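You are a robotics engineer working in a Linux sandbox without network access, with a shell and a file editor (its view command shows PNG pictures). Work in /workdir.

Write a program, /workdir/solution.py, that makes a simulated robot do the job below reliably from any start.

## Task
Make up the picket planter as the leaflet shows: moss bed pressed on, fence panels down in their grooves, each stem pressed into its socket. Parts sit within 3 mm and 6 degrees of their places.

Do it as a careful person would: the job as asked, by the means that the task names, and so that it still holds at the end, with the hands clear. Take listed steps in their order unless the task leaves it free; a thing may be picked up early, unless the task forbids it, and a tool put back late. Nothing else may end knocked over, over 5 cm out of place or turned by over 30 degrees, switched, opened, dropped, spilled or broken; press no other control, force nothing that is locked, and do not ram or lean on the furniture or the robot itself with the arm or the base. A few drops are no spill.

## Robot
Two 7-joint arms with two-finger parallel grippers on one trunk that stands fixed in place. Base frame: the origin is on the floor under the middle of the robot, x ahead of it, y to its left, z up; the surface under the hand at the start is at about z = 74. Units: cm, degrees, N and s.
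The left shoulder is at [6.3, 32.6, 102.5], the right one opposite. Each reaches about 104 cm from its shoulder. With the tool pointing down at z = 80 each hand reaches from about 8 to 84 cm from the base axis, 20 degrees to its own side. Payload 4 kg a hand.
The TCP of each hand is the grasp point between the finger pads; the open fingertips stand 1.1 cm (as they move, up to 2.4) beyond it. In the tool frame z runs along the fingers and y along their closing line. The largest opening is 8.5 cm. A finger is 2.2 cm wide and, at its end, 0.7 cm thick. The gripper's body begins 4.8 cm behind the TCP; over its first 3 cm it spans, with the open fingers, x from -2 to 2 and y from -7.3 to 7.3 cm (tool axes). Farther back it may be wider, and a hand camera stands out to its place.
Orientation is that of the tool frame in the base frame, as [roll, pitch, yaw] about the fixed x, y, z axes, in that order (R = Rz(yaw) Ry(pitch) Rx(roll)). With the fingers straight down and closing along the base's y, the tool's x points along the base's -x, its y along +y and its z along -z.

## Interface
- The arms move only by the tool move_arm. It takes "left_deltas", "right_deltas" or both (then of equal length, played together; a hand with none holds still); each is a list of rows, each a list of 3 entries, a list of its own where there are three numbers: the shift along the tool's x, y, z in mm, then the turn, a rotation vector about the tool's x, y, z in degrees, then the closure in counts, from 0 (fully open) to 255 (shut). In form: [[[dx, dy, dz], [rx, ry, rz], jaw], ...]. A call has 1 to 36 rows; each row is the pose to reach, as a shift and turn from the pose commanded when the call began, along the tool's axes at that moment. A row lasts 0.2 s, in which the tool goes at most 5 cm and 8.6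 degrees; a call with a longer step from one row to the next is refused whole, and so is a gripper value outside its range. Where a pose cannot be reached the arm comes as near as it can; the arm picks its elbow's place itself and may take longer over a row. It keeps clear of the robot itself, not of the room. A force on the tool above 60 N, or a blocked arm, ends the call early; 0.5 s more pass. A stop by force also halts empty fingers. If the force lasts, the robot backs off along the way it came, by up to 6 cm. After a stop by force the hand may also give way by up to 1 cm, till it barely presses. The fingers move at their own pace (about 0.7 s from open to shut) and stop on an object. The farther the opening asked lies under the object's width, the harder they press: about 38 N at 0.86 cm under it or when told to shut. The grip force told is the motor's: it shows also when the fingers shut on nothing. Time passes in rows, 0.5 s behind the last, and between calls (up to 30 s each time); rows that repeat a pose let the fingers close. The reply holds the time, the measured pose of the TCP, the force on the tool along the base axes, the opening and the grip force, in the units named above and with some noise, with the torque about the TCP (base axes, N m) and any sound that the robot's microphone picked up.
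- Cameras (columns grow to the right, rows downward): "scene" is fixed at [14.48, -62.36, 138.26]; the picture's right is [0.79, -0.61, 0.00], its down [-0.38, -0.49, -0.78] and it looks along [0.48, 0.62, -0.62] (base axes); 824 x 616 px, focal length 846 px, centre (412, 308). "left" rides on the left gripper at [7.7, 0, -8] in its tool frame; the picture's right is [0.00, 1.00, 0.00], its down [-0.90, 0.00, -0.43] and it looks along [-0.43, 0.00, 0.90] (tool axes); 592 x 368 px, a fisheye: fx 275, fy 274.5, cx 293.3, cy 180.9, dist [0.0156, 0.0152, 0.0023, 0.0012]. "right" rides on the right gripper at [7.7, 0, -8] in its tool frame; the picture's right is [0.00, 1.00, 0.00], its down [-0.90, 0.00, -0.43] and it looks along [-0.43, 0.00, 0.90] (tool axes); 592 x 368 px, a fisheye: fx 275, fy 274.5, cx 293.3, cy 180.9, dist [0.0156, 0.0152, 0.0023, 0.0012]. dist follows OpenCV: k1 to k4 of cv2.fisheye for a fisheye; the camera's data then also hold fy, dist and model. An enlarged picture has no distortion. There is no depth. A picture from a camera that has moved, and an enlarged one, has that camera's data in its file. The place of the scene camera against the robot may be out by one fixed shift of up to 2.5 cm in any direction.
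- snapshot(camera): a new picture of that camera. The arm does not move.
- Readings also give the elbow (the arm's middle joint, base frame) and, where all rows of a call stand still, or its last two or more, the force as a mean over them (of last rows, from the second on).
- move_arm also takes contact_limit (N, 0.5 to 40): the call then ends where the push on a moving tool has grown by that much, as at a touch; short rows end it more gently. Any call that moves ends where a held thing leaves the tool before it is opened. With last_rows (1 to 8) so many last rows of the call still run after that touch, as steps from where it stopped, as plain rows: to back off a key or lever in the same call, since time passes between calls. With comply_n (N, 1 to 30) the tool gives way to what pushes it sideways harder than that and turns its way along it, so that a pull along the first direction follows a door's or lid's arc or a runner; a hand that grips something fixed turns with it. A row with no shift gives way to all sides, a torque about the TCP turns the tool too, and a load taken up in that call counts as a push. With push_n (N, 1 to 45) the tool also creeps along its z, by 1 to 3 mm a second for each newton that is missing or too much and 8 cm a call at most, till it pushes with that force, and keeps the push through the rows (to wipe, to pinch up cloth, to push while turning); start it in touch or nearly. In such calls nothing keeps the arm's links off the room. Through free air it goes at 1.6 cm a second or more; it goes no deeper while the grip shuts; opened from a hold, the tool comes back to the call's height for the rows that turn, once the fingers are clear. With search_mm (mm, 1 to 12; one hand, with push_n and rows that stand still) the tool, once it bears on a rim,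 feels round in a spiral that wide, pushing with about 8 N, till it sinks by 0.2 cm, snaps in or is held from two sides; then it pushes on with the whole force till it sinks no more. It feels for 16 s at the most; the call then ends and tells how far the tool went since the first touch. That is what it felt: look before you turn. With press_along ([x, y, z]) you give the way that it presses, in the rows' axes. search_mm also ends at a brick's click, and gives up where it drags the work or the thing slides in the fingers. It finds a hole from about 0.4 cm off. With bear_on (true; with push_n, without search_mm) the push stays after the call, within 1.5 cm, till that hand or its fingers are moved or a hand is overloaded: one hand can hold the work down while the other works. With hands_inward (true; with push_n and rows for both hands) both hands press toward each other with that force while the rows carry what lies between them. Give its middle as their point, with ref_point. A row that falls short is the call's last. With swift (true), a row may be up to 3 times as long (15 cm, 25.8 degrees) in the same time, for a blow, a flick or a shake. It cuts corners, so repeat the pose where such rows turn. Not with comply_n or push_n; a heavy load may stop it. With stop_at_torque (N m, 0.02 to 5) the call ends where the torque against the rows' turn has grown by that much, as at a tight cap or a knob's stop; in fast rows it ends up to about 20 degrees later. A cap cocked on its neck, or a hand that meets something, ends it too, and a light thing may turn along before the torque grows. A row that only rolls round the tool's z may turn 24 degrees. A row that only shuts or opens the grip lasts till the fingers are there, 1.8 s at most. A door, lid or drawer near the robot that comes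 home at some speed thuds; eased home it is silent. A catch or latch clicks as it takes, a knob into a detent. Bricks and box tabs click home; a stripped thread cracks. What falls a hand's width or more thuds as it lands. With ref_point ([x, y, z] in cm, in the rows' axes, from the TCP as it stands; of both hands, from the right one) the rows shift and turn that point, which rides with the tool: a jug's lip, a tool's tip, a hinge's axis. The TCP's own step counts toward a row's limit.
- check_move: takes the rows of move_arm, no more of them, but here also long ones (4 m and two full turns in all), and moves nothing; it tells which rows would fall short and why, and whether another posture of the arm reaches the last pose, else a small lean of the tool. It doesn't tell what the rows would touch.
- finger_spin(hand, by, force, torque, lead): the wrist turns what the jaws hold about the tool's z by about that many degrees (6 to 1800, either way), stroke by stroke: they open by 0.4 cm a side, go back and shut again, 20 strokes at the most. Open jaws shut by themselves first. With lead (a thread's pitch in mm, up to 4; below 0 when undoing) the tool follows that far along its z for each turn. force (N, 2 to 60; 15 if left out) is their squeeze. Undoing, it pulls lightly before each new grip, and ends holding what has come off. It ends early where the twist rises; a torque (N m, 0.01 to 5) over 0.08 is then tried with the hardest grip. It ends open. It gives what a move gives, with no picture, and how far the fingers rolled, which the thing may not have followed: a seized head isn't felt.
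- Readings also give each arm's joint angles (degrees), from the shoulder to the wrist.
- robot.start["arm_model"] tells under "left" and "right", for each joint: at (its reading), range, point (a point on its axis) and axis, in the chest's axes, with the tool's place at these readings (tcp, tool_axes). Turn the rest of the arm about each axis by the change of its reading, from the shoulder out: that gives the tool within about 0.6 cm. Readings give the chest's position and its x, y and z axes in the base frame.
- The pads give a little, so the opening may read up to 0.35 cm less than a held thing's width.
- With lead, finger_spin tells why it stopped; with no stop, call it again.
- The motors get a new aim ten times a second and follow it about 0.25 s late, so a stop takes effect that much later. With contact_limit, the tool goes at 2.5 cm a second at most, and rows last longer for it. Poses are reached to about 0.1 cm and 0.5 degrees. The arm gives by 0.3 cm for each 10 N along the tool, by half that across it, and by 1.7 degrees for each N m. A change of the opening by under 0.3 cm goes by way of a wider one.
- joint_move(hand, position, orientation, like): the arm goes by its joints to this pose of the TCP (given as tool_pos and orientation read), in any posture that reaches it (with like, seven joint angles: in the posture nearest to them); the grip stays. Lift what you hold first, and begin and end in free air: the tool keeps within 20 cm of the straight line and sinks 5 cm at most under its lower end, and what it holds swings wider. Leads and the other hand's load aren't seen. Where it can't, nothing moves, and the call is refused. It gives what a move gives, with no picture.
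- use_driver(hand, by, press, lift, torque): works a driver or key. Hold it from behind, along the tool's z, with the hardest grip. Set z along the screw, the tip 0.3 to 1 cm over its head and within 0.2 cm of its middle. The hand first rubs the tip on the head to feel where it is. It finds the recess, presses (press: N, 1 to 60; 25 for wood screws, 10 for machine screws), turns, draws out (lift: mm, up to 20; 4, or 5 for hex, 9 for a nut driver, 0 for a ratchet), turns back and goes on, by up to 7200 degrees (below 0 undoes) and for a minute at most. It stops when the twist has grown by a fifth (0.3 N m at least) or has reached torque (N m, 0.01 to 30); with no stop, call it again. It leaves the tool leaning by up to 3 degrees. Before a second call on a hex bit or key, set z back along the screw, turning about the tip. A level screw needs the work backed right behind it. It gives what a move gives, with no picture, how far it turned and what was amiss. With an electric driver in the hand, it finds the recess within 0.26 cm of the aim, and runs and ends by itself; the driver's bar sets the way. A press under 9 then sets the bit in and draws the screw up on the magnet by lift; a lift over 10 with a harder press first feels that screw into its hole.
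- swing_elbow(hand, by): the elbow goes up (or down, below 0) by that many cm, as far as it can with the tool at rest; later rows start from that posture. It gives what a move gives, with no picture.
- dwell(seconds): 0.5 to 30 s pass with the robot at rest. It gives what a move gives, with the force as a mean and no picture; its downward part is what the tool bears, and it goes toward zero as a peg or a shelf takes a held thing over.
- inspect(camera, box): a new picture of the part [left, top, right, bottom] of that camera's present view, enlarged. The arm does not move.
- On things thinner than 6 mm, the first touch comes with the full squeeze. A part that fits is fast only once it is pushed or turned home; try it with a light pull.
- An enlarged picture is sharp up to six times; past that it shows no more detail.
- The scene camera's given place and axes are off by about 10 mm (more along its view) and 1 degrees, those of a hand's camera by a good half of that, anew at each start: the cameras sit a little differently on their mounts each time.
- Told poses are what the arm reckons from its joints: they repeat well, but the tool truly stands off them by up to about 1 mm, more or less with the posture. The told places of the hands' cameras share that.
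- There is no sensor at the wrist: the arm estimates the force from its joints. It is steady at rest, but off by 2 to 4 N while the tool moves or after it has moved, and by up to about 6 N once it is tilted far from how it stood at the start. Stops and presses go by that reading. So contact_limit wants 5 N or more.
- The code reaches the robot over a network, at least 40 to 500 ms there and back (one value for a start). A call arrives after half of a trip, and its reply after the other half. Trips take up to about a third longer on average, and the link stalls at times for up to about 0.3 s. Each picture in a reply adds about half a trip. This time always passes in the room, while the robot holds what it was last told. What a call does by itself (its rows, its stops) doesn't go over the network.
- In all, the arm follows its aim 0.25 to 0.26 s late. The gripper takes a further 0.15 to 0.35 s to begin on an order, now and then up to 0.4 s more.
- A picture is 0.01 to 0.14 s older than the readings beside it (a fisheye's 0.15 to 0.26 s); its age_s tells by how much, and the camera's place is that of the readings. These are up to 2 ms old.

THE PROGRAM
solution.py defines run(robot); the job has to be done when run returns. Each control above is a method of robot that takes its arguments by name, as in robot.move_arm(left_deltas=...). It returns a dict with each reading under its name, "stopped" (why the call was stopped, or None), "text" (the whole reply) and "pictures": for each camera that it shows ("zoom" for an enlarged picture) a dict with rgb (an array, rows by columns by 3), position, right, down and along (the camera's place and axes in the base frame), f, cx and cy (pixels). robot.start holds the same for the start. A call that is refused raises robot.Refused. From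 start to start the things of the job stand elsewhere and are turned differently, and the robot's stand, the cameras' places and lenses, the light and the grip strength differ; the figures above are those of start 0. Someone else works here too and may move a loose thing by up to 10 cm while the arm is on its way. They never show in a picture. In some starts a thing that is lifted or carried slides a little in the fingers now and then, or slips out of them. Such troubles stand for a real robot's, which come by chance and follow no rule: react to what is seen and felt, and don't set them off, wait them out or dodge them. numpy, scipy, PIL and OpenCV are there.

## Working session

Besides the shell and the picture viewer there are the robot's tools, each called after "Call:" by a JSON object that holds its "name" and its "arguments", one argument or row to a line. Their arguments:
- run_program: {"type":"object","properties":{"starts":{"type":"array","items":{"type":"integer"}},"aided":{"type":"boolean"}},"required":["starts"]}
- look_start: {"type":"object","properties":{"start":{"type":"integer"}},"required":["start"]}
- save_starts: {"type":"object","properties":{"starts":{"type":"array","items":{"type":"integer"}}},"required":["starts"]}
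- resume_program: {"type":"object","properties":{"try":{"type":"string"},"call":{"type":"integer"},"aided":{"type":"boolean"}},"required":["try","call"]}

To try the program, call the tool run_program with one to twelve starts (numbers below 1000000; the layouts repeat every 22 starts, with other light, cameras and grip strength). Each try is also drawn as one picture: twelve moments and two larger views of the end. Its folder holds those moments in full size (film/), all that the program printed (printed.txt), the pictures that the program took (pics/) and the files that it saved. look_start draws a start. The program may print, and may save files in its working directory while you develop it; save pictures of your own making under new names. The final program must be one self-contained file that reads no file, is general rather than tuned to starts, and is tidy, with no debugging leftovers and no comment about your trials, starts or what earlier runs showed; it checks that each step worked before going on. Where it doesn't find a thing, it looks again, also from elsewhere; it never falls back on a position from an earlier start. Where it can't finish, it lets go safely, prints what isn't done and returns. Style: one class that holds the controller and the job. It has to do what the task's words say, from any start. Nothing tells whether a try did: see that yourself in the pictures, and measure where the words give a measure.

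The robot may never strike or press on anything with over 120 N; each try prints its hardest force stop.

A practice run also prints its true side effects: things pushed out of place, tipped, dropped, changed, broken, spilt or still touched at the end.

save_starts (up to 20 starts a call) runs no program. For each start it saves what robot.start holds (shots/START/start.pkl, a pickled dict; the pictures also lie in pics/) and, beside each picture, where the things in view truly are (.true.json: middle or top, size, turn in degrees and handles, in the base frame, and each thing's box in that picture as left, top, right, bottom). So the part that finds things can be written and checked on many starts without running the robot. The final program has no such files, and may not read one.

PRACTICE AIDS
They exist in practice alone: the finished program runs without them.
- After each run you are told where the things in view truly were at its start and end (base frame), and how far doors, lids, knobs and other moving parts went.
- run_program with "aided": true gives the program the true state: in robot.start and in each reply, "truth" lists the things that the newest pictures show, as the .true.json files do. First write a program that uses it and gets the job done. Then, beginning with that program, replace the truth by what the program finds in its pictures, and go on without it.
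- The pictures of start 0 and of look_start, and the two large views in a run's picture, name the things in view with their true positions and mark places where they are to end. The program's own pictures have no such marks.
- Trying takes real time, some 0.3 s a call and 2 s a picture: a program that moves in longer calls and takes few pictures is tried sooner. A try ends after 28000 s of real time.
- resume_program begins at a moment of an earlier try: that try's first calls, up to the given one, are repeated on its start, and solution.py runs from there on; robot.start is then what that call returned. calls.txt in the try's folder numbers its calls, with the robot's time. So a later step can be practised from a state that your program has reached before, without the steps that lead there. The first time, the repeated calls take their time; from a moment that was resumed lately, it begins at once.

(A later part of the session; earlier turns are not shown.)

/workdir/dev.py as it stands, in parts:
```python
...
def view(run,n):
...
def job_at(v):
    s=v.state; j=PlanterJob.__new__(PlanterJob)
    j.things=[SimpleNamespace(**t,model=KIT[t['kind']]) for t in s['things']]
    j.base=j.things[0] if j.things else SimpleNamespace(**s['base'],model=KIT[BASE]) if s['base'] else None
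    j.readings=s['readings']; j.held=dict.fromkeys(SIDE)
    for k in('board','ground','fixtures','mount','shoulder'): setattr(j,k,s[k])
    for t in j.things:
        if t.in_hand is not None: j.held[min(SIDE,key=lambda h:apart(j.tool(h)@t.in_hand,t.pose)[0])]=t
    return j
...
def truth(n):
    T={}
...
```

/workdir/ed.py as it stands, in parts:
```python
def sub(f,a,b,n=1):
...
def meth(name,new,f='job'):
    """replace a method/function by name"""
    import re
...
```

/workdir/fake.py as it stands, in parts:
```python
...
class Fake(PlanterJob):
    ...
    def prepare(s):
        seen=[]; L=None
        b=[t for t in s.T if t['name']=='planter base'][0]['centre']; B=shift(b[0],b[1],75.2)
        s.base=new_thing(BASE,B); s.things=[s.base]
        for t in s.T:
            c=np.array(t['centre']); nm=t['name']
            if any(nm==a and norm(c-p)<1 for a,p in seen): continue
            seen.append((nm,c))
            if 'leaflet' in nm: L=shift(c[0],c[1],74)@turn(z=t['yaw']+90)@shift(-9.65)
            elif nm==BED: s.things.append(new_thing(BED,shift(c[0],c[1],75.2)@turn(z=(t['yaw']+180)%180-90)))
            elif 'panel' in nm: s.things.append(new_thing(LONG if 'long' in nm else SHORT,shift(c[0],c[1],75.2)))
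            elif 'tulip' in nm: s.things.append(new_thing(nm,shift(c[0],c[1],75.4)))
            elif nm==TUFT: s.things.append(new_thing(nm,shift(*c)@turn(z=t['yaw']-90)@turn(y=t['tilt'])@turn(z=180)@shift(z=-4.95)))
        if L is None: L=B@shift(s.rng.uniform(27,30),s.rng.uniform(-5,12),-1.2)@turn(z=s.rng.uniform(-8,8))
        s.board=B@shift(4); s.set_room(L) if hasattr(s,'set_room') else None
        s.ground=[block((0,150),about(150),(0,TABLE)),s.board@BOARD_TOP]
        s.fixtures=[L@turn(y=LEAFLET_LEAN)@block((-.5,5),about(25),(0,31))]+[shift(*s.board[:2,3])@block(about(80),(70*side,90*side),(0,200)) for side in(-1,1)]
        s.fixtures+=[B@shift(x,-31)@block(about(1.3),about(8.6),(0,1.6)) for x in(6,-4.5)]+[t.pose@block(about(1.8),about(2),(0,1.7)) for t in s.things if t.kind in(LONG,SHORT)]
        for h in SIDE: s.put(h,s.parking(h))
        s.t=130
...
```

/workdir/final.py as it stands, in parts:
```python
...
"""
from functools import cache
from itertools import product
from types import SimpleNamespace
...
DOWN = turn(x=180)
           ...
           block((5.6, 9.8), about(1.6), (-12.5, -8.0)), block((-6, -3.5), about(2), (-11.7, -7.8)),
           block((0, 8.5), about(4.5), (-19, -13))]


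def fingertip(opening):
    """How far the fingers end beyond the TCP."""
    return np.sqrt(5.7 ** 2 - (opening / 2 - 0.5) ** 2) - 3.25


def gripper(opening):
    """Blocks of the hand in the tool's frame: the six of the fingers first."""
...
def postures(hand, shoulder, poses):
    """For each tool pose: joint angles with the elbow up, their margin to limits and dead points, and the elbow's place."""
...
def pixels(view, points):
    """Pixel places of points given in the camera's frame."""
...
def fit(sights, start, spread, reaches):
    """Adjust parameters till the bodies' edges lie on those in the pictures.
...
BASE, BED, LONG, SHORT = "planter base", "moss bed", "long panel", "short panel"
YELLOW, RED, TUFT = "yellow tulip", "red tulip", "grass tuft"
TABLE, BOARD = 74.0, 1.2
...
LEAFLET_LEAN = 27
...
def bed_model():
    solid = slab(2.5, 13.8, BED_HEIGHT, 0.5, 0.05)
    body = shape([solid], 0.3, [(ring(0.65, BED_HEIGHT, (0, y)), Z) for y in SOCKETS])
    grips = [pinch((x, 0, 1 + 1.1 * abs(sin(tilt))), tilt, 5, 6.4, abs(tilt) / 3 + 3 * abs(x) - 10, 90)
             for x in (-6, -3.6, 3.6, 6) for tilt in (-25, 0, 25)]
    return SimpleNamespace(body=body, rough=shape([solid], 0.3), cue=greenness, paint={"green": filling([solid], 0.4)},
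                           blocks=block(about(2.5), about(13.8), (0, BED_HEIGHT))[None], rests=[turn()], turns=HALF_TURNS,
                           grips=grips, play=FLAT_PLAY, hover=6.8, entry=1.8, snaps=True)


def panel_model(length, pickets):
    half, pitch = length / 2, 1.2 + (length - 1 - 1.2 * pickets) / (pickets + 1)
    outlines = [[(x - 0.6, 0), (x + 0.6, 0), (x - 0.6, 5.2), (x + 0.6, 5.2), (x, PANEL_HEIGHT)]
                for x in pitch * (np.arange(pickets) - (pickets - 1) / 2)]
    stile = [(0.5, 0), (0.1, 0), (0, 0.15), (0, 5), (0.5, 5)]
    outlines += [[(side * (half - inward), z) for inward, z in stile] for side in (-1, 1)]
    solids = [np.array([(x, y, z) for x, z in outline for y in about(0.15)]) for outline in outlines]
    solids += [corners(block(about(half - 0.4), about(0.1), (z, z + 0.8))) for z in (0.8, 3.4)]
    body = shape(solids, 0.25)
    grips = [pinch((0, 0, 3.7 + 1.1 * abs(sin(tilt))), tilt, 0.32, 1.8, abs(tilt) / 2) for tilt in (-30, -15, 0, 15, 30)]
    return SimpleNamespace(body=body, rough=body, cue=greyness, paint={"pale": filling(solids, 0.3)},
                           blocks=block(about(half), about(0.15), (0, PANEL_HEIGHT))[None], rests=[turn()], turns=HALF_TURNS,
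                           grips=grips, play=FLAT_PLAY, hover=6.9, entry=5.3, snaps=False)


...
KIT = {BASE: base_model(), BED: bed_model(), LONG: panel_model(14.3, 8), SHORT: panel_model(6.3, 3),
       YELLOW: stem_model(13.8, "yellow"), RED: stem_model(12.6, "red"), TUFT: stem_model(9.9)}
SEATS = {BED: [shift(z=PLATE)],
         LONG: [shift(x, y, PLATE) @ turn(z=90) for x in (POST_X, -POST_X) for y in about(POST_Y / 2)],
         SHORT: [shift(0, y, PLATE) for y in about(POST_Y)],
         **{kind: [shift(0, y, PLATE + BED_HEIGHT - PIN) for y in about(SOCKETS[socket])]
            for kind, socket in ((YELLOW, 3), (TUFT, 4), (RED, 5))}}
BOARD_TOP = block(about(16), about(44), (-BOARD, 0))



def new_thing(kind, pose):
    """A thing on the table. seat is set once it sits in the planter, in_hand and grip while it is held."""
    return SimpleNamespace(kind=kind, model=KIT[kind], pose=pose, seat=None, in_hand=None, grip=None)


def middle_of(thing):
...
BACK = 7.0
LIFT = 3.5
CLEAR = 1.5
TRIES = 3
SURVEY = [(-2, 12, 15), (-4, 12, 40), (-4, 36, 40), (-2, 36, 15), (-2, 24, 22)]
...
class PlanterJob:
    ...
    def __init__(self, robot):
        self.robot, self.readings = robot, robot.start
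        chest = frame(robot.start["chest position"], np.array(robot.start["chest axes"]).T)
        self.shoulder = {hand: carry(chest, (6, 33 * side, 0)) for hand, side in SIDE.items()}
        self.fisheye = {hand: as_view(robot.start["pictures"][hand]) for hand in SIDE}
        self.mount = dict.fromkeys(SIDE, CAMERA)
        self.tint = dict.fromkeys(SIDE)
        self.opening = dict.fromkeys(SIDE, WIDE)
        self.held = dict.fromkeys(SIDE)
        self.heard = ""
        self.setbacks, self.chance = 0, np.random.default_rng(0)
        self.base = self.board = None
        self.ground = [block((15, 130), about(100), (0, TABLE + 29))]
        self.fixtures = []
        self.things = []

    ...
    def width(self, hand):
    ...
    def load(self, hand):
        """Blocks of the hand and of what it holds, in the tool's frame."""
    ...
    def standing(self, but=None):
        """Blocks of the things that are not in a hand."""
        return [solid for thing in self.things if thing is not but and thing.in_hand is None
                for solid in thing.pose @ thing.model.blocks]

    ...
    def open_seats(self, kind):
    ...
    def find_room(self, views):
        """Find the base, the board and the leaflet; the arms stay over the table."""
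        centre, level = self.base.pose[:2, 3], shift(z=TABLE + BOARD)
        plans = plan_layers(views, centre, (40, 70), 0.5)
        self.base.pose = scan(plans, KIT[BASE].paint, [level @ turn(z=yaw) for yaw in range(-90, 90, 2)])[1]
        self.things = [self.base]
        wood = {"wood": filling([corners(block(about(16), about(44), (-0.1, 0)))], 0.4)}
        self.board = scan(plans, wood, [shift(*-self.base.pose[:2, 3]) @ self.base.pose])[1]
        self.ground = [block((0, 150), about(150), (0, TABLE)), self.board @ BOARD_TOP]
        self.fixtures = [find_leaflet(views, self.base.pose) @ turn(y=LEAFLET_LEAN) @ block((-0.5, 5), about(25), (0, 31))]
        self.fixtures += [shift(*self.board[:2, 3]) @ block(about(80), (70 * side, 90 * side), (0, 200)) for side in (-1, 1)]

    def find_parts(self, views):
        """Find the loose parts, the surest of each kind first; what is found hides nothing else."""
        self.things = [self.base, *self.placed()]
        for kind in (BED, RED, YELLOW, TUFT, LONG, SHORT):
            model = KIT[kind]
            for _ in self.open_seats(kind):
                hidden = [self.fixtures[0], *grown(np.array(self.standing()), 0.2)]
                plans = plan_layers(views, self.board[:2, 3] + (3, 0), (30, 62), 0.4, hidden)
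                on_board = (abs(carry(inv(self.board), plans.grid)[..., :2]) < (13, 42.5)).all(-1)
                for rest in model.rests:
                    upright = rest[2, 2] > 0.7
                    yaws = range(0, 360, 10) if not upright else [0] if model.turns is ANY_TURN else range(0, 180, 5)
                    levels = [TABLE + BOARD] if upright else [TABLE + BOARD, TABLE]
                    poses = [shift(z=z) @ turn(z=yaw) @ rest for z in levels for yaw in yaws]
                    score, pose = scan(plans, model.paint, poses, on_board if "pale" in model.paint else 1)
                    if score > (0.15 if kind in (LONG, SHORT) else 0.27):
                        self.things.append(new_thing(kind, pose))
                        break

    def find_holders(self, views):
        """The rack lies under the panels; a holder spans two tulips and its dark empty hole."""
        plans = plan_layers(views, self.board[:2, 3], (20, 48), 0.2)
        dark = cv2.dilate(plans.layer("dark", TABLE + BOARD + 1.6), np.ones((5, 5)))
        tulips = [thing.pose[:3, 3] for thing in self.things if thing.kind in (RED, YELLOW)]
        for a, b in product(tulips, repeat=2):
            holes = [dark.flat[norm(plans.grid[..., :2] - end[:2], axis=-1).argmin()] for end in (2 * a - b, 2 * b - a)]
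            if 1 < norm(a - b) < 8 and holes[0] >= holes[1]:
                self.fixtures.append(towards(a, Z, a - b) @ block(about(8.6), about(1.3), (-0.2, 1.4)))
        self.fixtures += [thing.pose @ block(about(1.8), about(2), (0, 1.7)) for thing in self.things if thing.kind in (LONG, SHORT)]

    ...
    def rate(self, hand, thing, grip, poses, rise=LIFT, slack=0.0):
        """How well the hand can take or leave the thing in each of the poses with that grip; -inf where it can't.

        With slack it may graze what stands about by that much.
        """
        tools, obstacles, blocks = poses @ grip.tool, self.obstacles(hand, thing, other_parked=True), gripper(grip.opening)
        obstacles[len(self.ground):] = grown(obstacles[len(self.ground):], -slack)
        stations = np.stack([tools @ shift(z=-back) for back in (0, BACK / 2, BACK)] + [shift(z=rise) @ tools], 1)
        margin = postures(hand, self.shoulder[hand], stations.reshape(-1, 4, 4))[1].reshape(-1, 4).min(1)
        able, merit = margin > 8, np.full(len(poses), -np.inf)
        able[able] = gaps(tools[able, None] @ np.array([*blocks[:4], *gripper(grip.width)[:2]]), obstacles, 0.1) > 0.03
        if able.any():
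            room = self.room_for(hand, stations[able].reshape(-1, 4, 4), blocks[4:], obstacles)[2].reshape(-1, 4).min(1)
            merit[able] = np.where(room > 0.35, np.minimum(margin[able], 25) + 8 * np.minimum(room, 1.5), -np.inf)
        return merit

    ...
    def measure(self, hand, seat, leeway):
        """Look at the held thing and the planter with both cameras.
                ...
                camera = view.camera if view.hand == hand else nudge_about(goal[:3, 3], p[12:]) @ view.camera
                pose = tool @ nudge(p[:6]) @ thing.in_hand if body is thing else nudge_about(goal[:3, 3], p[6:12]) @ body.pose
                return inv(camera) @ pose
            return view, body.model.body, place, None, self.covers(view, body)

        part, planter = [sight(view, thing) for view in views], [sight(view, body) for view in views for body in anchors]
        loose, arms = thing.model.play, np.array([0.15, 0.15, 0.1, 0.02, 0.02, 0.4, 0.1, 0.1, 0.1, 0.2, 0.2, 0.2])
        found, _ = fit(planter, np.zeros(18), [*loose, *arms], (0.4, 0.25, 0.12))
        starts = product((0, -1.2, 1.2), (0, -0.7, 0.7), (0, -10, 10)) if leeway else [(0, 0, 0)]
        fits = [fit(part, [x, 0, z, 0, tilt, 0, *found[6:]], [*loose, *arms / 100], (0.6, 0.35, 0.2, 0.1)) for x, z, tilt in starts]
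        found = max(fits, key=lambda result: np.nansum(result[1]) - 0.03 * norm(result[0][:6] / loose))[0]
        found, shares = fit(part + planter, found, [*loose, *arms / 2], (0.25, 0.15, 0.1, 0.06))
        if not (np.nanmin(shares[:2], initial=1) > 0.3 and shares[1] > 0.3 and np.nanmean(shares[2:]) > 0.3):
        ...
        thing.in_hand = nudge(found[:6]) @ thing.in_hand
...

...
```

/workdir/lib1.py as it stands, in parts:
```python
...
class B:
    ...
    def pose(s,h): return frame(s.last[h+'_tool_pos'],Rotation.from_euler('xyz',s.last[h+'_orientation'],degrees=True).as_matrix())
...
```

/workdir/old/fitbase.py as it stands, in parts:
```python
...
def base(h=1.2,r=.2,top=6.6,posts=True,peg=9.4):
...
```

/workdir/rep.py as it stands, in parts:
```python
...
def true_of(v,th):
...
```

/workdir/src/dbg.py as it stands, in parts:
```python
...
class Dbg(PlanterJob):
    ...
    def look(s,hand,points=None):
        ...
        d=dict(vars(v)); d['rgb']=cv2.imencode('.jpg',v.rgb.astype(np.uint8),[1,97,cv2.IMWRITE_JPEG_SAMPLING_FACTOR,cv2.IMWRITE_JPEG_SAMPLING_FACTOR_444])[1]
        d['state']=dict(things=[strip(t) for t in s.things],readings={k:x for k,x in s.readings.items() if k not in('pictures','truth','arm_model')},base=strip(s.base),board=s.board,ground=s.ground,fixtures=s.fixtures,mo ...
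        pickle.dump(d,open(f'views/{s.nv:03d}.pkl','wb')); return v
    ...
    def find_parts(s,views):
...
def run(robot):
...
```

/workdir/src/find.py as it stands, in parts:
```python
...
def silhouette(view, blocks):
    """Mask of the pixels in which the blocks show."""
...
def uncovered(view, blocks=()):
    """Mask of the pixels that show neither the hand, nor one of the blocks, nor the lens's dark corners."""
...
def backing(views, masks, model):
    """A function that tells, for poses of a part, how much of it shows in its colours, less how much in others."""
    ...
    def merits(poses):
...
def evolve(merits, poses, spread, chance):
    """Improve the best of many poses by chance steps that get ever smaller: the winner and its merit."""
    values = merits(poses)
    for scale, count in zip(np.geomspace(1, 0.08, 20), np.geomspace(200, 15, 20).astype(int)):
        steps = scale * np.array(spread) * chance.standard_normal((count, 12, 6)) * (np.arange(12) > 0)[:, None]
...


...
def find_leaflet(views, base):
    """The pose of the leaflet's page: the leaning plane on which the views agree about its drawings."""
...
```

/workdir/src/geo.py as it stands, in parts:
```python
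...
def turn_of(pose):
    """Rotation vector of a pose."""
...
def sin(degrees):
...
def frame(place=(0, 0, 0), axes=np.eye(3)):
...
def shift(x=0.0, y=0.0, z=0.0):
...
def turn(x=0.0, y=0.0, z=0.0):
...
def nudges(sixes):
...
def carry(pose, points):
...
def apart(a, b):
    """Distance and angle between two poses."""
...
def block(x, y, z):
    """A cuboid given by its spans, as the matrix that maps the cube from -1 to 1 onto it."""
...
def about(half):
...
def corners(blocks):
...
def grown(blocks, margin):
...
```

```bash
cd /workdir && python - <<'E'
from ed import *
sub('job','''        self.fixtures = [find_leaflet(views, self.base.pose) @ turn(y=LEAFLET_LEAN) @ block((-0.5, 5), about(25), (0, 31))]
''','''        self.leaflet = find_leaflet(views, self.base.pose)
        self.fixtures = [self.leaflet @ block((-0.5, 5), about(21.7), (0, 31))]
''')
sub('job','self.base = self.board = None','self.base = self.board = self.leaflet = None')
sub('job','hidden = [self.fixtures[0], *grown','hidden = [self.leaflet @ PAGE, *grown')
sub('parts','''BOARD_TOP = block(about(16), about(44), (-BOARD, 0))

''','''BOARD_TOP = block(about(16), about(44), (-BOARD, 0))
PAGE = block(about(0.1), about(21), (2, 29.7))
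''')
sub('job','''        self.fixtures += [thing.pose @ block(about(1.8), about(2), (0, 1.7)) for thing in self.things if thing.kind in (LONG, SHORT)]''','''        self.fixtures += [thing.pose @ block(about(1.9), about(1.15), (0, 1.6))
                          for thing in self.things if thing.kind in (LONG, SHORT)]''')
E
sed -i "s/board=s.board,ground/board=s.board,leaflet=s.leaflet,ground/" src/dbg.py
cat > t1.py <<'E'
from dev import *
from multiprocessing import Pool
def one(run):
    try: V=[view(run,n) for n in range(7,17)]
    except Exception as e: return run+' -'
    j=job_at(V[0]); t=time.time(); j.find_room(V); j.find_parts(V)
    T=truth(int(run.split('start')[1])); o=[]
    for th in j.things[1:]:
        c=middle_of(th); d=min([norm(np.array(t['centre'])-c) for t in T if all(w in t['name'] for w in th.kind.split())]+[99])
        if d>.8 or th.kind==TUFT: o.append(f'{th.kind} {d:.1f} {c}')
    return f'{run} n={len(j.things)} {time.time()-t:.0f}s {o}'
if __name__=='__main__':
    for l in Pool(2).imap(one,sorted(glob.glob('runs/01[56]_start*'))): print(l,flush=True)
E
ls runs | tail -30; OMP_NUM_THREADS=1 python t1.py
```

```text
012_start0
013_start0
014_start1
014_start13
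014_start2
014_start8
015_start47
015_start48
015_start49
015_start50
015_start51
015_start53
015_start54
015_start55
015_start56
015_start58
015_start61
015_start62
016_start63
016_start64
016_start65
016_start66
016_start67
016_start68
016_start69
016_start70
016_start71
016_start72
016_start73
016_start74
runs/015_start47 n=14 18s ['grass tuft 0.5 [ 82.98 -19.9   75.17]', 'grass tuft 0.3 [ 51.5  -30.2   76.37]']
runs/015_start48 n=14 18s ['grass tuft 0.4 [ 68.29 -39.33  76.37]', 'grass tuft 0.3 [ 60.28 -24.56  76.37]']
runs/015_start49 n=14 19s ['grass tuft 0.5 [ 40.25 -27.61  76.37]', 'grass tuft 0.3 [ 59.99 -50.45  76.37]']
runs/015_start50 n=14 17s ['grass tuft 0.5 [ 43.38 -53.46  76.37]', 'grass tuft 0.4 [ 50.16 -51.32  76.37]']
runs/015_start51 n=14 16s ['grass tuft 0.3 [ 33.23 -10.21  76.37]', 'grass tuft 0.4 [ 56.83 -41.59  76.37]']
runs/015_start53 n=14 16s ['grass tuft 0.3 [ 55.01 -30.23  76.37]', 'grass tuft 0.2 [ 71.16 -38.12  76.37]']
runs/015_start54 n=14 16s ['grass tuft 0.3 [37.35  4.41 76.37]', 'grass tuft 0.6 [ 62.95 -31.59  76.37]']
runs/015_start55 n=14 15s ['grass tuft 0.7 [ 68.52 -18.06  75.17]', 'grass tuft 0.4 [ 57.43 -30.09  76.37]']
runs/015_start56 n=14 12s ['grass tuft 0.2 [ 49.99 -30.85  76.37]', 'grass tuft 0.4 [ 48.25 -18.19  76.37]']
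runs/015_start58 n=14 12s ['grass tuft 0.4 [ 87.44 -18.58  75.17]', 'grass tuft 0.3 [53.13 -5.79 76.37]']
runs/015_start61 n=14 12s ['grass tuft 0.8 [ 85.44 -14.72  75.17]', 'grass tuft 0.6 [ 71.2  -46.38  75.17]']
runs/015_start62 n=14 12s ['grass tuft 0.8 [ 59.96 -54.82  76.37]', 'grass tuft 0.4 [ 44.61 -51.25  76.37]']
runs/016_start63 n=14 12s ['grass tuft 0.3 [ 75.25 -15.19  75.17]', 'grass tuft 0.1 [ 40.92 -14.2   76.37]']
runs/016_start64 n=14 12s ['grass tuft 0.5 [ 35.27 -36.51  76.37]', 'grass tuft 0.4 [ 57.27 -54.29  76.37]']
runs/016_start65 n=14 14s ['grass tuft 0.4 [ 42.63 -28.39  76.37]', 'grass tuft 0.2 [ 71.7  -18.68  76.37]']
runs/016_start66 n=14 14s ['grass tuft 0.9 [ 73.07 -19.69  76.37]', 'grass tuft 0.5 [ 41.41 -15.25  76.37]']
runs/016_start67 n=14 17s ['grass tuft 0.2 [ 38.36 -49.08  75.17]', 'grass tuft 0.9 [ 39.05 -14.29  75.17]']
runs/016_start68 n=14 18s ['grass tuft 0.2 [ 49.82 -21.7   76.37]', 'grass tuft 0.5 [ 52.28 -43.66  76.37]']
runs/016_start69 n=14 16s ['grass tuft 0.1 [ 82.78 -20.2   75.17]', 'grass tuft 0.4 [ 51.7  -29.7   76.37]']
runs/016_start70 n=14 17s ['grass tuft 0.4 [ 60.18 -24.56  76.37]', 'grass tuft 0.2 [ 68.59 -39.73  76.37]']
runs/016_start71 n=14 21s ['grass tuft 0.5 [ 40.15 -27.91  76.37]', 'grass tuft 0.1 [ 60.29 -50.35  76.37]']
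runs/016_start72 n=14 16s ['grass tuft 0.5 [ 43.36 -53.58  76.37]', 'grass tuft 0.5 [ 50.16 -51.42  76.37]']
runs/016_start73 n=14 15s ['grass tuft 0.3 [ 33.23 -10.21  76.37]', 'grass tuft 0.4 [ 56.83 -41.59  76.37]']
runs/016_start74 n=14 14s ['grass tuft 0.3 [ 34.1  -32.    76.37]', 'grass tuft 0.3 [ 32.56 -38.58  76.37]']
```

```bash
cd /workdir && python - <<'E'
s=open('fake.py').read()
s=s.replace("""        s.fixtures=[L@turn(y=LEAFLET_LEAN)@block((-.5,5),about(25),(0,31))]+""","""        LF=pickle.load(open('LF.pkl','rb')).get(s.n%22); s.leaflet=LF[s.seed%len(LF)] if LF else L@turn(y=LEAFLET_LEAN)
        s.fixtures=[s.leaflet@block((-.5,5),about(21.7),(0,31))]+""")
s=s.replace("block(about(1.8),about(2),(0,1.7))","block(about(1.9),about(1.15),(0,1.6))")
open('fake.py','w').write(s)
E
OMP_NUM_THREADS=1 python fake.py | cut -c1-230
```

```text
0 13 t=879 cpu=27 mR73(10,0) lL71(10,0) lL71(10,0) lL71(9,0) lL71(9,0) sL74(10,2) sL67(10,2) yR74(10,0) yR74(10,0) gR114* gR56(8,0) gL111* gL56(8,0) rR74(9,0) rR74(10,0)
1 13 t=784 cpu=19 mR73(10,0) lL71(10,0) lL71(10,0) lL71(9,0) lL71(9,0) sL74(10,2) sR67(10,2) yR74(10,0) yR74(10,0) gL57(8,0) gR40(8,0) rR74(9,0) rR74(10,0)
2 13 t=861 cpu=30 mR73(10,0) lL71(10,0) lL71(10,0) lL71(10,0) lL71(9,0) sL74(10,2) sL59(10,1) yR74(10,0) yR74(10,0) gR92* gR56(8,0) gR118* gL56(8,0) rR74(9,0) rR69(10,0)
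3 13 t=862 cpu=31 mR71(10,0) lL71(10,0) lL61(9,1) lL71(10,0) lL66(8,1) sL74(10,2) sR67(10,2) yR74(10,0) yR74(10,0) gR108* gR56(8,0) gR108* gL56(8,0) rR74(9,0) rR74(10,0)
4 13 t=845 cpu=32 mR73(10,0) lL71(10,0) lL71(10,0) lL71(9,0) lL71(9,0) sL74(10,2) sR67(10,2) yR74(10,0) yR74(10,0) gR127* gR56(8,0) gR90* gL56(8,0) rR74(9,0) rR74(10,0)
5 13 t=848 cpu=39 mL72(10,0) lL71(10,0) lL61(10,1) lL71(9,0) lL71(9,0) sL74(10,2) sR67(10,2) yR74(10,0) yR74(10,0) gR120* gL56(8,0) gR126* gR59(8,0) rR74(9,0) rR74(10,0)
6 13 t=820 cpu=30 mL72(9,1) lL71(9,0) lL71(9,0) lL71(10,0) lL71(10,0) sL74(10,2) sL67(10,2) yR74(10,0) yR72(10,0) gR113* gR56(9,2) gR119* gL56(8,0) rR74(9,0) rR69(10,0)
7 13 t=851 cpu=27 mL72(9,1) lL71(9,0) lL71(9,0) lL71(10,0) lL71(10,0) sL74(10,2) sR67(10,2) yR74(10,0) yR74(10,0) gR117* gR58(9,2) gL97* gL56(8,0) rR74(10,0) rR71(10,0)
8 13 t=840 cpu=27 mL73(9,2) lL71(9,0) lL71(9,0) lL71(10,0) lL71(10,0) sL74(10,2) sL67(10,2) yR74(10,0) yR72(10,0) gR103* gR56(9,2) gL100* gL56(8,0) rR74(9,0) rR69(10,0)
9 13 t=894 cpu=33 mL64(10,1) lL71(10,0) lL61(9,1) lL71(10,0) lL66(8,1) sL74(10,2) sR67(10,2) yR74(10,0) yR74(10,0) gR111* gL56(8,0) gL90* gR56(8,0) rR74(9,0) rR74(10,0)
10 13 t=840 cpu=35 mL73(10,0) lL71(9,0) lL71(9,0) lL71(10,0) lL71(9,0) sL74(10,2) sL67(10,2) yR74(10,0) yR74(10,0) gR128* gR59(9,2) gR107* gL56(8,0) rR74(9,0) rR74(10,0)
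11 13 t=823 cpu=33 mL73(10,0) lL71(9,0) lL71(9,0) lL71(10,0) lL71(9,0) sL74(10,2) sL67(10,2) yR74(10,0) yR74(10,0) gR126* gR59(9,2) gR121* gL56(8,0) rR74(9,0) rR74(10,0)
12 13 t=861 cpu=37 mR73(10,0) lL71(10,0) lL61(9,1) lL71(10,0) lL66(8,1) sL74(10,2) sR67(10,2) yR74(10,0) yR74(10,0) gR108* gL56(8,0) gR103* gR56(8,0) rR74(9,0) rR74(10,0)
13 13 t=860 cpu=39 mL73(9,1) lL71(9,0) lL71(9,0) lL71(10,0) lL71(10,0) sL74(10,2) sL67(10,2) yR74(10,0) yR72(10,0) gR92* [the right hand has no free way]* gR56(9,2) gR122* gL56(8,0) rR74(9,0) rR69(10,0)
14 13 t=860 cpu=26 mL65(10,1) lL71(10,0) lL50(10,0) lL71(10,0) lL65(10,0) sL74(10,2) sR59(10,1) yR74(10,0) yR74(10,0) gR96* gL55(8,0) gR98* gR56(8,0) rR74(9,0) rR69(10,0)
15 13 t=854 cpu=30 mL73(9,1) lL71(9,0) lL71(9,0) lL71(10,0) lL71(10,0) sL74(10,2) sR67(10,2) yR74(10,0) yR74(10,0) gR123* gR56(8,0) gL117* gL56(8,0) rR74(9,0) rR74(10,0)
16 13 t=824 cpu=31 mL73(9,1) lL71(9,0) lL71(9,0) lL71(10,0) lL71(10,0) sL74(10,2) sR67(10,2) yR74(10,0) yR74(10,0) gR46(9,2) gR130* gL56(8,0) rR74(10,0) rR71(10,0)
17 13 t=855 cpu=26 mL57(10,0) lL71(10,1) lL61(10,0) lL71(10,1) lL71(10,0) sL74(10,2) sL59(10,1) yR74(10,0) yR68(10,0) gR103* gL56(8,0) gR125* gR56(8,0) rR74(9,0) rR69(10,0)
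18 13 t=849 cpu=27 mR73(10,0) lL71(10,0) lL61(9,1) lL71(10,0) lL66(8,1) sL74(10,2) sR67(10,2) yR74(10,0) yR74(10,0) gR125* gR59(8,0) gR122* gL56(8,0) rR74(9,0) rR74(10,0)
19 13 t=822 cpu=23 mL73(10,0) lL71(10,0) lL71(10,0) lL71(9,0) lL71(9,0) sL74(10,2) sL67(10,2) yR74(10,0) yR74(10,0) gR32(8,0) gR130* gL56(8,0) rR74(9,0) rR74(10,0)
20 13 t=808 cpu=22 mR73(10,0) lL71(9,0) lL71(9,0) lL71(10,0) lL71(10,0) sL74(10,2) sR67(10,2) yR74(10,0) yR74(10,0) gR59(8,0) gR114* gL56(8,0) rR74(9,0) rR74(10,0)
21 13 t=819 cpu=29 mL73(10,0) lL71(10,0) lL71(10,0) lL71(9,0) lL71(9,0) sL74(10,2) sL67(10,2) yR74(10,0) yR74(10,0) gR113* gR56(8,0) gL43(9,0) rR74(9,0) rR74(10,0)
```

```bash
cd /workdir && grep -n "hover" src/*.py | cut -c1-170; grep -n "meas\|==\|!!\|aim" runs/016_start68/log.txt | tail -32 | cut -c1-210
```

```text
src/job.py:361:        merit = self.rate(hand, thing, grip, goals, thing.model.hover) if grip.firm else -np.inf
src/job.py:499:            miss = max(misplacement(thing.pose, shift(z=model.hover) @ goal, model), apart(before, thing.pose)[1] / 8)
src/job.py:500:            self.move(hand, self.bring(hand, goal, model.hover))
src/job.py:527:        seat = seats[self.route(hand, *(self.bring(hand, goal, model.hover) for goal in self.base.pose @ seats))]
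src/job.py:541:        above = shift(z=goal[2, 3] + thing.model.hover - thing.pose[2, 3]) @ self.tool(hand)
src/parts.py:56:                           grips=grips, play=FLAT_PLAY, hover=6.8, entry=1.8, snaps=True)
src/parts.py:71:                           grips=grips, play=FLAT_PLAY, hover=6.9, entry=5.3, snaps=False)
src/parts.py:100:                           rests=rests, turns=ANY_TURN, grips=grips, play=ROUND_PLAY, hover=3.0, entry=1.7, snaps=True)
166:  meas [64, 65] [0.9  0.73 0.63 0.94 0.88 0.85] grip [-0.15 -0.02 -0.   -0.51  0.59  0.04] base [-0.11  0.04 -0.11] w [-0.03 -0.03 -0.09] 1.8s
171:== grass tuft call 307 t=816.5 cpu 69
172:  aim r [0.3  0.18 0.94] 22 side 0.96 hidden 0.0
173:  aim r [-0.28 -0.48  0.83] 22 side 1.0 hidden 0.0
180:== grass tuft call 324 t=864.8 cpu 76
181:  aim r [-0.54 -0.15  0.83] 22 side 0.99 hidden 0.0
182:  aim r [ 0.36 -0.    0.93] 22 side 0.97 hidden 0.0
188:  aim r [ 0.63 -0.37  0.68] 22 side 0.91 hidden 0.07
189:  meas [72, 73] [0.9  0.57 0.73 0.93 0.82 0.91] grip [ 0.15 -0.01 -0.23  0.08 -2.27  0.01] base [0.07 0.06 0.08] w [-0.01 -0.03  0.1 ] 1.5s
194:== red tulip call 349 t=943.0 cpu 84
199:  aim l [-0.28  0.48  0.83] 29 side 0.87 hidden 0.02
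200:  meas [75, 76] [0.78 0.56 0.88 0.87 0.93 0.71] grip [-0.06 -0.    0.13  0.36  0.19 -0.12] base [-0.03 -0.03 -0.07] w [-0.08 -0.02  0.02] 1.9s
205:== red tulip call 368 t=994.4 cpu 88
210:  aim l [-0.52  0.52  0.68] 22 side 0.99 hidden 0.0
211:  meas [78, 79] [0.76 0.41 0.73 0.87 0.89 0.98] grip [  0.29   0.13  -0.19   1.7  -10.11   0.72] base [-0.06  0.02  0.08] w [-0.21  0.14 -0.08] 1.8s
213:  meas [80, 81] [0.84 0.33 0.86 0.9  0.9  0.83] grip [ 0.66  0.15 -0.62  0.75 -4.29  1.01] base [ 0.18 -0.04  0.03] w [-0.04  0.1  -0.03] 0.3s
215:  meas [82, 83] [0.9  0.34 0.93 1.   0.89 0.82] grip [-0.03 -0.03 -0.    1.03 -0.05 -0.06] base [-0.03  0.02 -0.02] w [-0.06  0.13 -0.04] 0.3s
222:  meas [84, 85] [0.61 0.47 0.76 0.85 0.87 0.98] grip [-0.03 -0.05 -0.49  1.61 -7.37  1.22] base [ 0.09  0.06 -0.01] w [-0.03  0.15 -0.04] 1.6s
224:  meas [86, 87] [0.68 0.31 0.82 0.44 0.9  0.81] grip [ 0.66 -0.02 -1.08 -0.56  1.11 -0.29] base [-0.02 -0.06  0.03] w [-0.05  0.1  -0.02] 0.3s
226:  meas [88, 89] [0.63 0.37 0.69 0.39 0.9  0.91] grip [-0.01 -0.    0.01 -0.03 -0.59 -0.57] base [0.01 0.01 0.02] w [-0.03  0.1  -0.02] 0.4s
235:!!  RuntimeError('the red tulip did not go home') call 417 view 89
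236:== red tulip call 423 t=1128.1 cpu 95
237:  aim l [0.23 0.84 0.5 ] 29 side 0.96 hidden 0.03
238:  meas [90, 91] [0.62 0.43 0.63 0.74 0.77 0.84] grip [ 0.18 -0.   -0.57  0.64 -0.5   0.77] base [ 0.02  0.08 -0.06] w [-0.04 -0.02  0.04] 1.6s
240:  meas [92, 93] [0.7  0.35 0.79 0.81 0.75 0.94] grip [-0.17  0.04  0.32 -1.42 -0.1  -1.83] base [ 0.01  0.03 -0.02] w [-0.04 -0.    0.01] 0.3s
242:  meas [94, 95] [0.67 0.29 0.68 0.78 0.73 0.89] grip [ 0.   -0.04  0.    0.07  0.46 -0.77] base [-0.01  0.02 -0.01] w [-0.04  0.01 -0.01] 0.3s
243:!!  RuntimeError('the red tulip could not be made out in the hand') call 433 view 95
244:== red tulip call 439 t=1157.2 cpu 99
245:  aim l [0.43 0.75 0.5 ] 22 side 0.95 hidden 0.03
246:  meas [96, 97] [0.65 0.36 0.7  0.78 0.79 0.92] grip [ 0.16 -0.02  0.22  0.07 10.98 -1.3 ] base [-0.01 -0.   -0.04] w [-0.04 -0.02  0.01] 1.8s
248:  meas [98, 99] [0.71 0.27 0.71 0.81 0.81 0.96] grip [ 0.06 -0.1  -0.02  4.05  1.52  2.29] base [-0.01 -0.01 -0.  ] w [-0.06 -0.04  0.01] 0.3s
249:!!  RuntimeError('the red tulip could not be made out in the hand') call 446 view 99
```

```bash
cd /workdir && python - <<'E'
from ed import *
sub('parts',', hover=6.8',''); sub('parts',', hover=6.9',''); sub('parts',', hover=3.0','')
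sub('job','thing.model.hover','HOVER',0); sub('job','model.hover','HOVER',0)
sub('job','LIFT = 3.5\n','LIFT = 3.5\nHOVER = 6.9\n'); sub('job','TRIES = 3','TRIES = 5')
sub('job','''        stations = np.stack([tools @ shift(z=-back) for back in (0, BACK / 2, BACK)] + [shift(z=rise) @ tools], 1)
        margin = postures(hand, self.shoulder[hand], stations.reshape(-1, 4, 4))[1].reshape(-1, 4).min(1)''','''        stations = np.stack([tools, tools @ shift(z=-BACK / 2), tools @ shift(z=-BACK), shift(z=rise / 2) @ tools,
                             shift(z=rise) @ tools], 1)
        margin = postures(hand, self.shoulder[hand], stations.reshape(-1, 4, 4))[1].reshape(-1, 5).min(1)''')
sub('job','obstacles)[2].reshape(-1, 4).min(1)','obstacles)[2].reshape(-1, 5).min(1)')
sub('job','''        starts = product((0, -1.2, 1.2), (0, -0.7, 0.7), (0, -10, 10)) if leeway else [(0, 0, 0)]
        fits = [fit(part, [x, 0, z, 0, tilt, 0, *found[6:]], [*loose, *arms / 100], (0.6, 0.35, 0.2, 0.1)) for x, z, tilt in starts]
        found = max(fits, key=lambda result: np.nansum(result[1]) - 0.03 * norm(result[0][:6] / loose))[0]
''','''        merits = backing(views, [uncovered(view, tool @ gripper(self.width(hand))[:7]) for view in views], thing.model)
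        starts = [np.zeros(6)]
        if leeway:
            starts = [(x, 0, z, 0, tilt, 0) for x, z, tilt in product((0, -1.2, 1.2), (0, -0.7, 0.7), (0, -10, 10))]
            swings = nudges(np.outer(np.arange(-70, 71), (0, 0, 0, 0, 1, 0)))
            slid, _ = evolve(lambda slides: merits(tool @ slides @ thing.in_hand), swings, np.array(loose) / 2, self.chance)
            starts.append(np.r_[slid[:3, 3], turn_of(slid)])
        fits = [fit(part, [*start, *found[6:]], [*loose, *arms / 100], (0.6, 0.35, 0.2, 0.1)) for start in starts]
        backed = merits(tool @ nudges(np.array([values[:6] for values, _ in fits])) @ thing.in_hand)
        found = fits[np.argmax([np.nansum(shares) - 0.02 * norm(values[:6] / loose) for values, shares in fits] + 2 * backed)][0]
        self.dbg = fits, backed
''')
E
cat > t2.py <<'E'
from rep import *
for run,prs in (('016_start68',[(75,76),(78,79),(84,85),(90,91),(96,97)]),):
  for a,b in prs:
    V=[view(run,a),view(run,b)]; j=job_at(V[0]); j.chance=np.random.default_rng(0); hand=V[0].hand; th=j.held[hand]; it=iter(V); j.look=lambda h,p=None:next(it)
    seat=min((s@t for s in SEATS[th.kind] for t in th.model.turns),key=lambda s:np.dot(apart(j.base.pose@s,th.pose),(1,.02)))
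    t0=time.time()
    try: g=j.measure(hand,seat,True)
    except RuntimeError as e: print(e)
    fits,backed=j.dbg; t=true_of(V[1],th); print(run,a,f'{time.time()-t0:.1f}s',t and (t['centre']-middle_of(th),t['tilt']),'tilt',np.degrees(np.arccos(th.pose[2,2])).round(1))
    sc=[np.nansum(s)-.02*norm(v[:6]/th.model.play) for v,s in fits]+2*backed
    for k in list(np.argsort(-sc)[:3])+[0,len(fits)-1]: print('    ',k,fits[k][0][:6],fits[k][1],backed[k].round(2),sc[k].round(2))
E
sed -i 's/    j.readings=s\[.readings.\]; j.held/    j.chance=np.random.default_rng(0); j.setbacks=0; j.leaflet=s.get("leaflet"); j.readings=s["readings"]; j.held/' dev.py; OMP_NUM_THREADS=1 python t2.py
```

```text
Traceback (most recent call last):
  File "/workdir/t2.py", line 7, in <module>
    try: g=j.measure(hand,seat,True)
           ~~~~~~~~~^^^^^^^^^^^^^^^^
  File "/workdir/src/job.py", line 480, in measure
    slid, _ = evolve(lambda slides: merits(tool @ slides @ thing.in_hand), swings, np.array(loose) / 2, self.chance)
              ~~~~~~^^^^^^^^^^^^^^^^^^^^^^^^^^^^^^^^^^^^^^^^^^^^^^^^^^^^^^^^^^^^^^^^^^^^^^^^^^^^^^^^^^^^^^^^^^^^^^^^
  File "/workdir/src/find.py", line 70, in evolve
    broods = poses[np.argsort(-values)[:count], None] @ nudges(steps.reshape(-1, 6)).reshape(count, 12, 4, 4)
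             ~~~~~~~~~~~~~~~~~~~~~~~~~~~~~~~~~~~~~~~~~^~~~~~~~~~~~~~~~~~~~~~~~~~~~~~~~~~~~~~~~~~~~~~~~~~~~~~~
ValueError: operands could not be broadcast together with remapped shapes [original->remapped]: (141,1,4,4)->(141,1,newaxis,newaxis) (200,12,4,4)->(200,12,newaxis,newaxis)  and requested shape (4,4)
```

```bash
cd /workdir && python - <<'E'
from ed import *
sub('find','np.geomspace(200, 15, 20).astype(int)','np.geomspace(min(len(poses), 200), 15, 20).astype(int)')
sub('job','np.arange(-70, 71)','np.arange(-70, 71, 2)')
E
OMP_NUM_THREADS=1 python t2.py
```

```text
016_start68 75 1.3s (array([ 0.01, -0.01,  0.17]), 0) tilt 0.5
     3 [-0.05 -0.01  0.12  0.36  0.19 -0.09] [0.78 0.54] 0.66 2.62
     0 [-0.05 -0.01  0.12  0.36  0.19 -0.12] [0.78 0.53] 0.66 2.62
     6 [-0.05 -0.01  0.13  0.36  0.19 -0.1 ] [0.77 0.54] 0.66 2.62
     0 [-0.05 -0.01  0.12  0.36  0.19 -0.12] [0.78 0.53] 0.66 2.62
     27 [-0.05 -0.01  0.13  0.35  0.14  3.53] [0.79 0.54] 0.65 2.59
the red tulip could not be made out in the hand
016_start68 78 1.3s (array([ 0.05, -0.04,  0.04]), 0) tilt 0.0
     27 [-0.15  0.05 -0.02  0.07  0.82 -1.67] [0.74 0.19] 0.53 1.99
     15 [-0.79  0.1   0.66  2.53 -3.35  0.9 ] [0.56 0.41] 0.42 1.75
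     0 [ 0.36  0.12 -0.5   0.03 -0.49  0.52] [0.72 0.17] 0.43 1.73
     0 [ 0.36  0.12 -0.5   0.03 -0.49  0.52] [0.72 0.17] 0.43 1.73
     27 [-0.15  0.05 -0.02  0.07  0.82 -1.67] [0.74 0.19] 0.53 1.99
016_start68 84 1.2s (array([-0.12, -0.08,  0.07]), 25) tilt 25.2
     27 [-0.39 -0.07  0.02 -4.19 26.51 -2.56] [0.7  0.36] 0.59 2.14
     2 [ 0.4  -0.15 -1.01 -2.49 10.8  -1.93] [0.73 0.42] 0.21 1.49
     11 [-0.7  -0.06 -0.2  -1.18  8.7  -1.17] [0.51 0.37] 0.31 1.46
     0 [ 0.27 -0.19 -0.22  1.25  1.65 -0.14] [0.59 0.34] 0.21 1.29
     27 [-0.39 -0.07  0.02 -4.19 26.51 -2.56] [0.7  0.36] 0.59 2.14
016_start68 90 1.3s (array([ 1.24, -0.34,  1.24]), 47) tilt 23.1
     27 [-0.25  0.07  0.93 -6.02 21.91 -0.93] [0.61 0.38] 0.56 2.0
     8 [ 0.04 -0.14  0.16  2.67 11.73  0.06] [0.65 0.31] 0.42 1.75
     2 [ 0.16 -0.11 -0.07  1.98 11.29  1.49] [0.62 0.29] 0.41 1.67
     0 [ 0.    0.01 -0.19 -1.12  0.83 -0.82] [0.69 0.26] -0.08 0.77
     27 [-0.25  0.07  0.93 -6.02 21.91 -0.93] [0.61 0.38] 0.56 2.0
016_start68 96 1.3s (array([ 0.97, -0.19,  1.19]), 48) tilt 27.6
     27 [-0.08  0.19  1.26 -4.45 26.08 -3.9 ] [0.51 0.41] 0.59 1.97
     8 [ 0.18 -0.03  0.22 -0.05 10.77 -0.93] [0.64 0.38] 0.22 1.43
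     2 [ 0.19 -0.16  0.08  3.36  9.98  1.63] [0.62 0.39] 0.22 1.38
     0 [-0.02  0.03 -0.03 -0.8  -0.42 -1.34] [0.7  0.27] -0.21 0.53
     27 [-0.08  0.19  1.26 -4.45 26.08 -3.9 ] [0.51 0.41] 0.59 1.97
```

```bash
cd /workdir && python - <<'E'
from ed import *
sub('job','        self.dbg = fits, backed\n','')
sub('head','from functools import cache\n','from collections import namedtuple\nfrom functools import cache\n')
meth('pinch','''
def pinch(tip, tilt, width, opening, cost, stance=turn(), firm=True):
    """A grip with the fingers' ends at tip, leaning about their closing line, all in the stance's frame."""
    return Grip(stance @ shift(*tip) @ turn(y=tilt) @ DOWN @ shift(z=-fingertip(width)), width, opening, cost, firm)
''','body')
sub('body','''def fingertip(opening):''','''# tool is the tool's pose in the part's frame; only a firm grip will do for setting the part.
Grip = namedtuple("Grip", "tool width opening cost firm")


def fingertip(opening):''')
sub('body','''(-19, -13))]


# tool''','''(-19, -13))]
# tool''')
sub('parts','3 * abs(x) - 10, 90)','3 * abs(x) - 10, turn(z=90))')
sub('parts','''    grips = [pinch((0, 0, 3.7 + 1.1 * abs(sin(tilt))), tilt, 0.32, 1.8, abs(tilt) / 2) for tilt in (-30, -15, 0, 15, 30)]
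''','''    grips = [pinch((x, 0, z + 1.1 * abs(sin(tilt))), tilt, 0.32, 1.8, abs(tilt) / 2 + 5 * abs(x) + 20 * (z - 3.7))
             for x in (0, -2.4, 2.4, -4.8, 4.8) if abs(x) < half - 2 for z in (3.7, 4.5) for tilt in (-30, -15, 0, 15, 30)]
    grips += [pinch((end * (half - 1.9), 0, z), end * tilt, 0.32, 1.4, 20, firm=False)
              for end in (-1, 1) for z, tilt in ((4.2, 30), (4.2, 50), (4.2, 70), (3, 90), (1.8, 110), (1.8, 130), (1.8, 180))]
    spans = [(shift(x, 0, 3), 6.0) for x in pitch * np.arange(-3, 4) if abs(x) < half - 1.5]
    spans += [(shift(z=z) @ turn(y=90), length) for z in (1.5, 2.5) if length < 7]
    grips += [pinch((0, 0, 1.1 * abs(sin(tilt)) - depth), tilt, width, width + 1.2, 45 + abs(tilt) / 2 - 25 * depth,
                    middle @ turn(x=face), False)
              for middle, width in spans for face in (-90, 90) for depth, tilt in ((0.1, 0), (0.8, 0), (0.8, -25), (0.8, 25))]
''')
sub('parts','''    """A thing on the table. seat is set once it sits in the planter, in_hand and grip while it is held."""
    return SimpleNamespace(kind=kind, model=KIT[kind], pose=pose, seat=None, in_hand=None, grip=None)''','''    """A thing on the table. seat is set once it sits in the planter, in_hand and grip while it is held."""
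    return SimpleNamespace(kind=kind, model=KIT[kind], pose=pose, seat=None, in_hand=None, grip=None, lost=False)''')
sub('job','if thing is not but and thing.in_hand is None\n','if thing is not but and thing.in_hand is None and not thing.lost\n')
sub('job','''    def find_holders(self''','''    def backing_for(self, thing, views):
        """How the views back poses of the thing. Other things of its colours don't count, nor does the pale table."""
        alike = [solid for other in self.things if other is not thing and not other.lost
                 and other.model.paint.keys() & thing.model.paint.keys() for solid in other.pose @ other.model.blocks]
        masks = [uncovered(view, [self.leaflet @ PAGE, *alike]) for view in views]
        if "pale" in thing.model.paint:
            masks = [mask * silhouette(view, grown(self.board @ BOARD_TOP[None], -0.5)) for view, mask in zip(views, masks)]
        return backing(views, masks, thing.model)

    def search(self, thing, views):
        """Look for a lost part in any attitude, round the place where it was last."""
        model, count = thing.model, 20000
        seeds = shift(*middle_of(thing)) @ nudges(self.chance.normal(0, (6, 6, 0, 40, 40, 40), (count, 6)))
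        seeds = seeds @ shift(*-middle_of(thing)) @ thing.pose
        lowest = corners(seeds[:, None] @ model.blocks)[:, 2].reshape(count, -1).min(1)
        seeds[:, 2, 3] += TABLE + self.chance.exponential(2.5, count) - lowest
        seeds = np.concatenate([seeds, self.base.pose @ np.array(self.open_seats(thing.kind))])
        return evolve(self.backing_for(thing, views), seeds, (0.8, 0.8, 0.8, 8, 8, 8), self.chance)

    def find_holders(self''')
E
sed -i 's/    j.things=\[SimpleNamespace(\*\*t,model/    j.things=[SimpleNamespace(**{"lost":False,**t},model/' dev.py
cat > t3.py <<'E'
from dev import *
from multiprocessing import Pool
C=[('015_start48',35,(52.9,29.2,78.4)),('015_start51',25,(44.1,14.5,77.6)),('016_start64',28,(48,14.8,78))]
def setup(run,a):
    V=[view(run,n) for n in range(a,a+10)]; j=job_at(V[0]); j2=job_at(view(run,7)); j2.find_room([view(run,n) for n in range(7,17)]); j.leaflet=j2.leaflet
    return j,V
def one(c):
    run,a,p=c; j,V=setup(run,a); o=[run]
    th=min(j.things[1:],key=lambda t:norm(middle_of(t)[:2]-p[:2])+5*(t.kind!=LONG)-3*(t.grip is not None and t.seat is None)); th.lost=True
    o.append(str([(t.kind[:1],round(float(j.backing_for(t,V)(t.pose[None])[0]),2)) for t in j.things]))
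    T=min([t for t in V[-1].state['truth'] or [] if 'long' in t['name']] or [None],key=lambda t:t and norm(np.array(t['centre'])-p)); o.append(f"last {middle_of(th)} true {T and (T['centre'],T['yaw'],T['tilt'])}")
    p0=th.pose
    for k in range(4):
        t=time.time(); th.pose=p0; th.pose,m=j.search(th,V); o.append(f'   {m:.3f} {middle_of(th)} x {th.pose[:3,0]} z {th.pose[:3,2]} {time.time()-t:.1f}s')
    return '\n'.join(o)
if __name__=='__main__':
    for l in Pool(2).imap(one,C): print(l,flush=True)
E
OMP_NUM_THREADS=1 python t3.py
```

```text
015_start48
[('p', -0.16), ('m', 0.73), ('r', 0.12), ('r', 0.2), ('y', 0.15), ('y', 0.17), ('g', 0.68), ('g', 0.73), ('l', -0.11), ('l', 0.06), ('l', 0.08), ('l', 0.12), ('s', 0.04), ('s', -0.02)]
last [53.  27.1 78.2] true ([52.9, 29.2, 78.4], 0.0, 50)
   0.411 [53.1  29.48 77.86] x [ 1.   -0.03  0.04] z [ 0.05  0.92 -0.39] 1.9s
   0.411 [53.12 29.56 77.56] x [ 1.   -0.01  0.01] z [ 0.02  0.94 -0.34] 1.8s
   0.412 [53.13 29.44 77.83] x [ 1.   -0.02  0.05] z [ 0.04  0.92 -0.38] 1.9s
   0.413 [53.12 29.48 77.73] x [ 1.   -0.01  0.02] z [ 0.02  0.94 -0.35] 2.1s
015_start51
[('p', -0.13), ('m', 0.76), ('r', 0.19), ('r', 0.26), ('y', 0.25), ('y', 0.19), ('g', 0.84), ('g', 0.63), ('l', -0.16), ('l', 0.04), ('l', 0.15), ('l', 0.1), ('s', 0.08), ('s', -0.03)]
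last [42.8 12.9 78.2] true ([44.1, 14.5, 77.6], 0.0, 34)
   0.363 [43.88 14.36 78.07] x [ 1.   -0.04  0.08] z [ 0.08  0.81 -0.58] 1.9s
   0.363 [44.02 14.45 78.13] x [ 1.   -0.02  0.02] z [ 0.02  0.78 -0.62] 2.0s
   0.347 [43.91 13.96 78.02] x [ 1.   -0.    0.06] z [-0.04 -0.82  0.58] 2.9s
   0.357 [43.7  14.46 77.68] x [ 0.99 -0.02  0.15] z [ 0.11  0.78 -0.61] 1.8s
016_start64
[('p', -0.21), ('m', 0.76), ('r', 0.16), ('r', 0.25), ('y', 0.17), ('y', 0.2), ('g', 0.74), ('g', 0.46), ('l', 0.0), ('l', -0.2), ('l', 0.03), ('l', 0.09), ('s', 0.13), ('s', 0.05)]
last [49.14  8.   87.83] true ([48.0, 14.8, 78.0], -11.0, 13)
   0.000 [47.19 -0.67 75.69] x [ 0.04 -1.   -0.08] z [0.9  0.   0.44] 2.1s
   0.000 [45.91 -0.7  75.82] x [ 0.04 -1.   -0.03] z [-1.   -0.03 -0.04] 1.5s
   0.000 [46.07 -0.75 77.85] x [-0.14 -0.98  0.15] z [ 0.96 -0.09  0.27] 1.8s
   0.000 [46.05 -1.15 80.7 ] x [ 0.45 -0.76  0.47] z [-0.16  0.45  0.88] 1.7s
```

```bash
cd /workdir && cat > t4.py <<'E'
from t3 import *
run,a,p=C[2]; j,V=setup(run,a)
th=min(j.things[1:],key=lambda t:norm(middle_of(t)[:2]-p[:2])+5*(t.kind!=LONG)-3*(t.grip is not None and t.seat is None)); th.lost=True
print([(t.kind,middle_of(t)) for t in j.things if 'pan' in t.kind or t is j.base])
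for s in(-13,13):
    P=shift(*p)@turn(z=-11)@turn(x=s)@shift(z=-3); print([round(float(j.backing_for(th,[v])(P[None])[0]),2) for v in V])
ims=[]
for v in V[:6]:
    uv=pixels(v,carry(inv(v.camera),[p]))[0].astype(int); im=cv2.copyMakeBorder(u8(v.rgb),80,80,80,80,0); ims.append(u8(im[uv[1]+20:uv[1]+140,uv[0]+10:uv[0]+150],3))
out(ims,3)
E
python t4.py
```

```text
[('planter base', array([ 46.96, -10.14,  79.06])), ('long panel', array([ 50.56, -17.74,  79.89])), ('long panel', array([49.14,  8.  , 87.83])), ('long panel', array([48.1, 26.2, 78.2])), ('long panel', array([48.1, 30.6, 78.2])), ('short panel', array([48.1, 13.8, 78.2])), ('short panel', array([48.1,  9.8, 78.2]))]
[-0.15, -0.13, 0.07, 0.09, 0.17, -0.29, -0.26, -0.34, -0.34, -0.33]
[0.05, 0.04, 0.34, 0.34, 0.28, -0.2, -0.17, -0.26, -0.28, -0.24]
```

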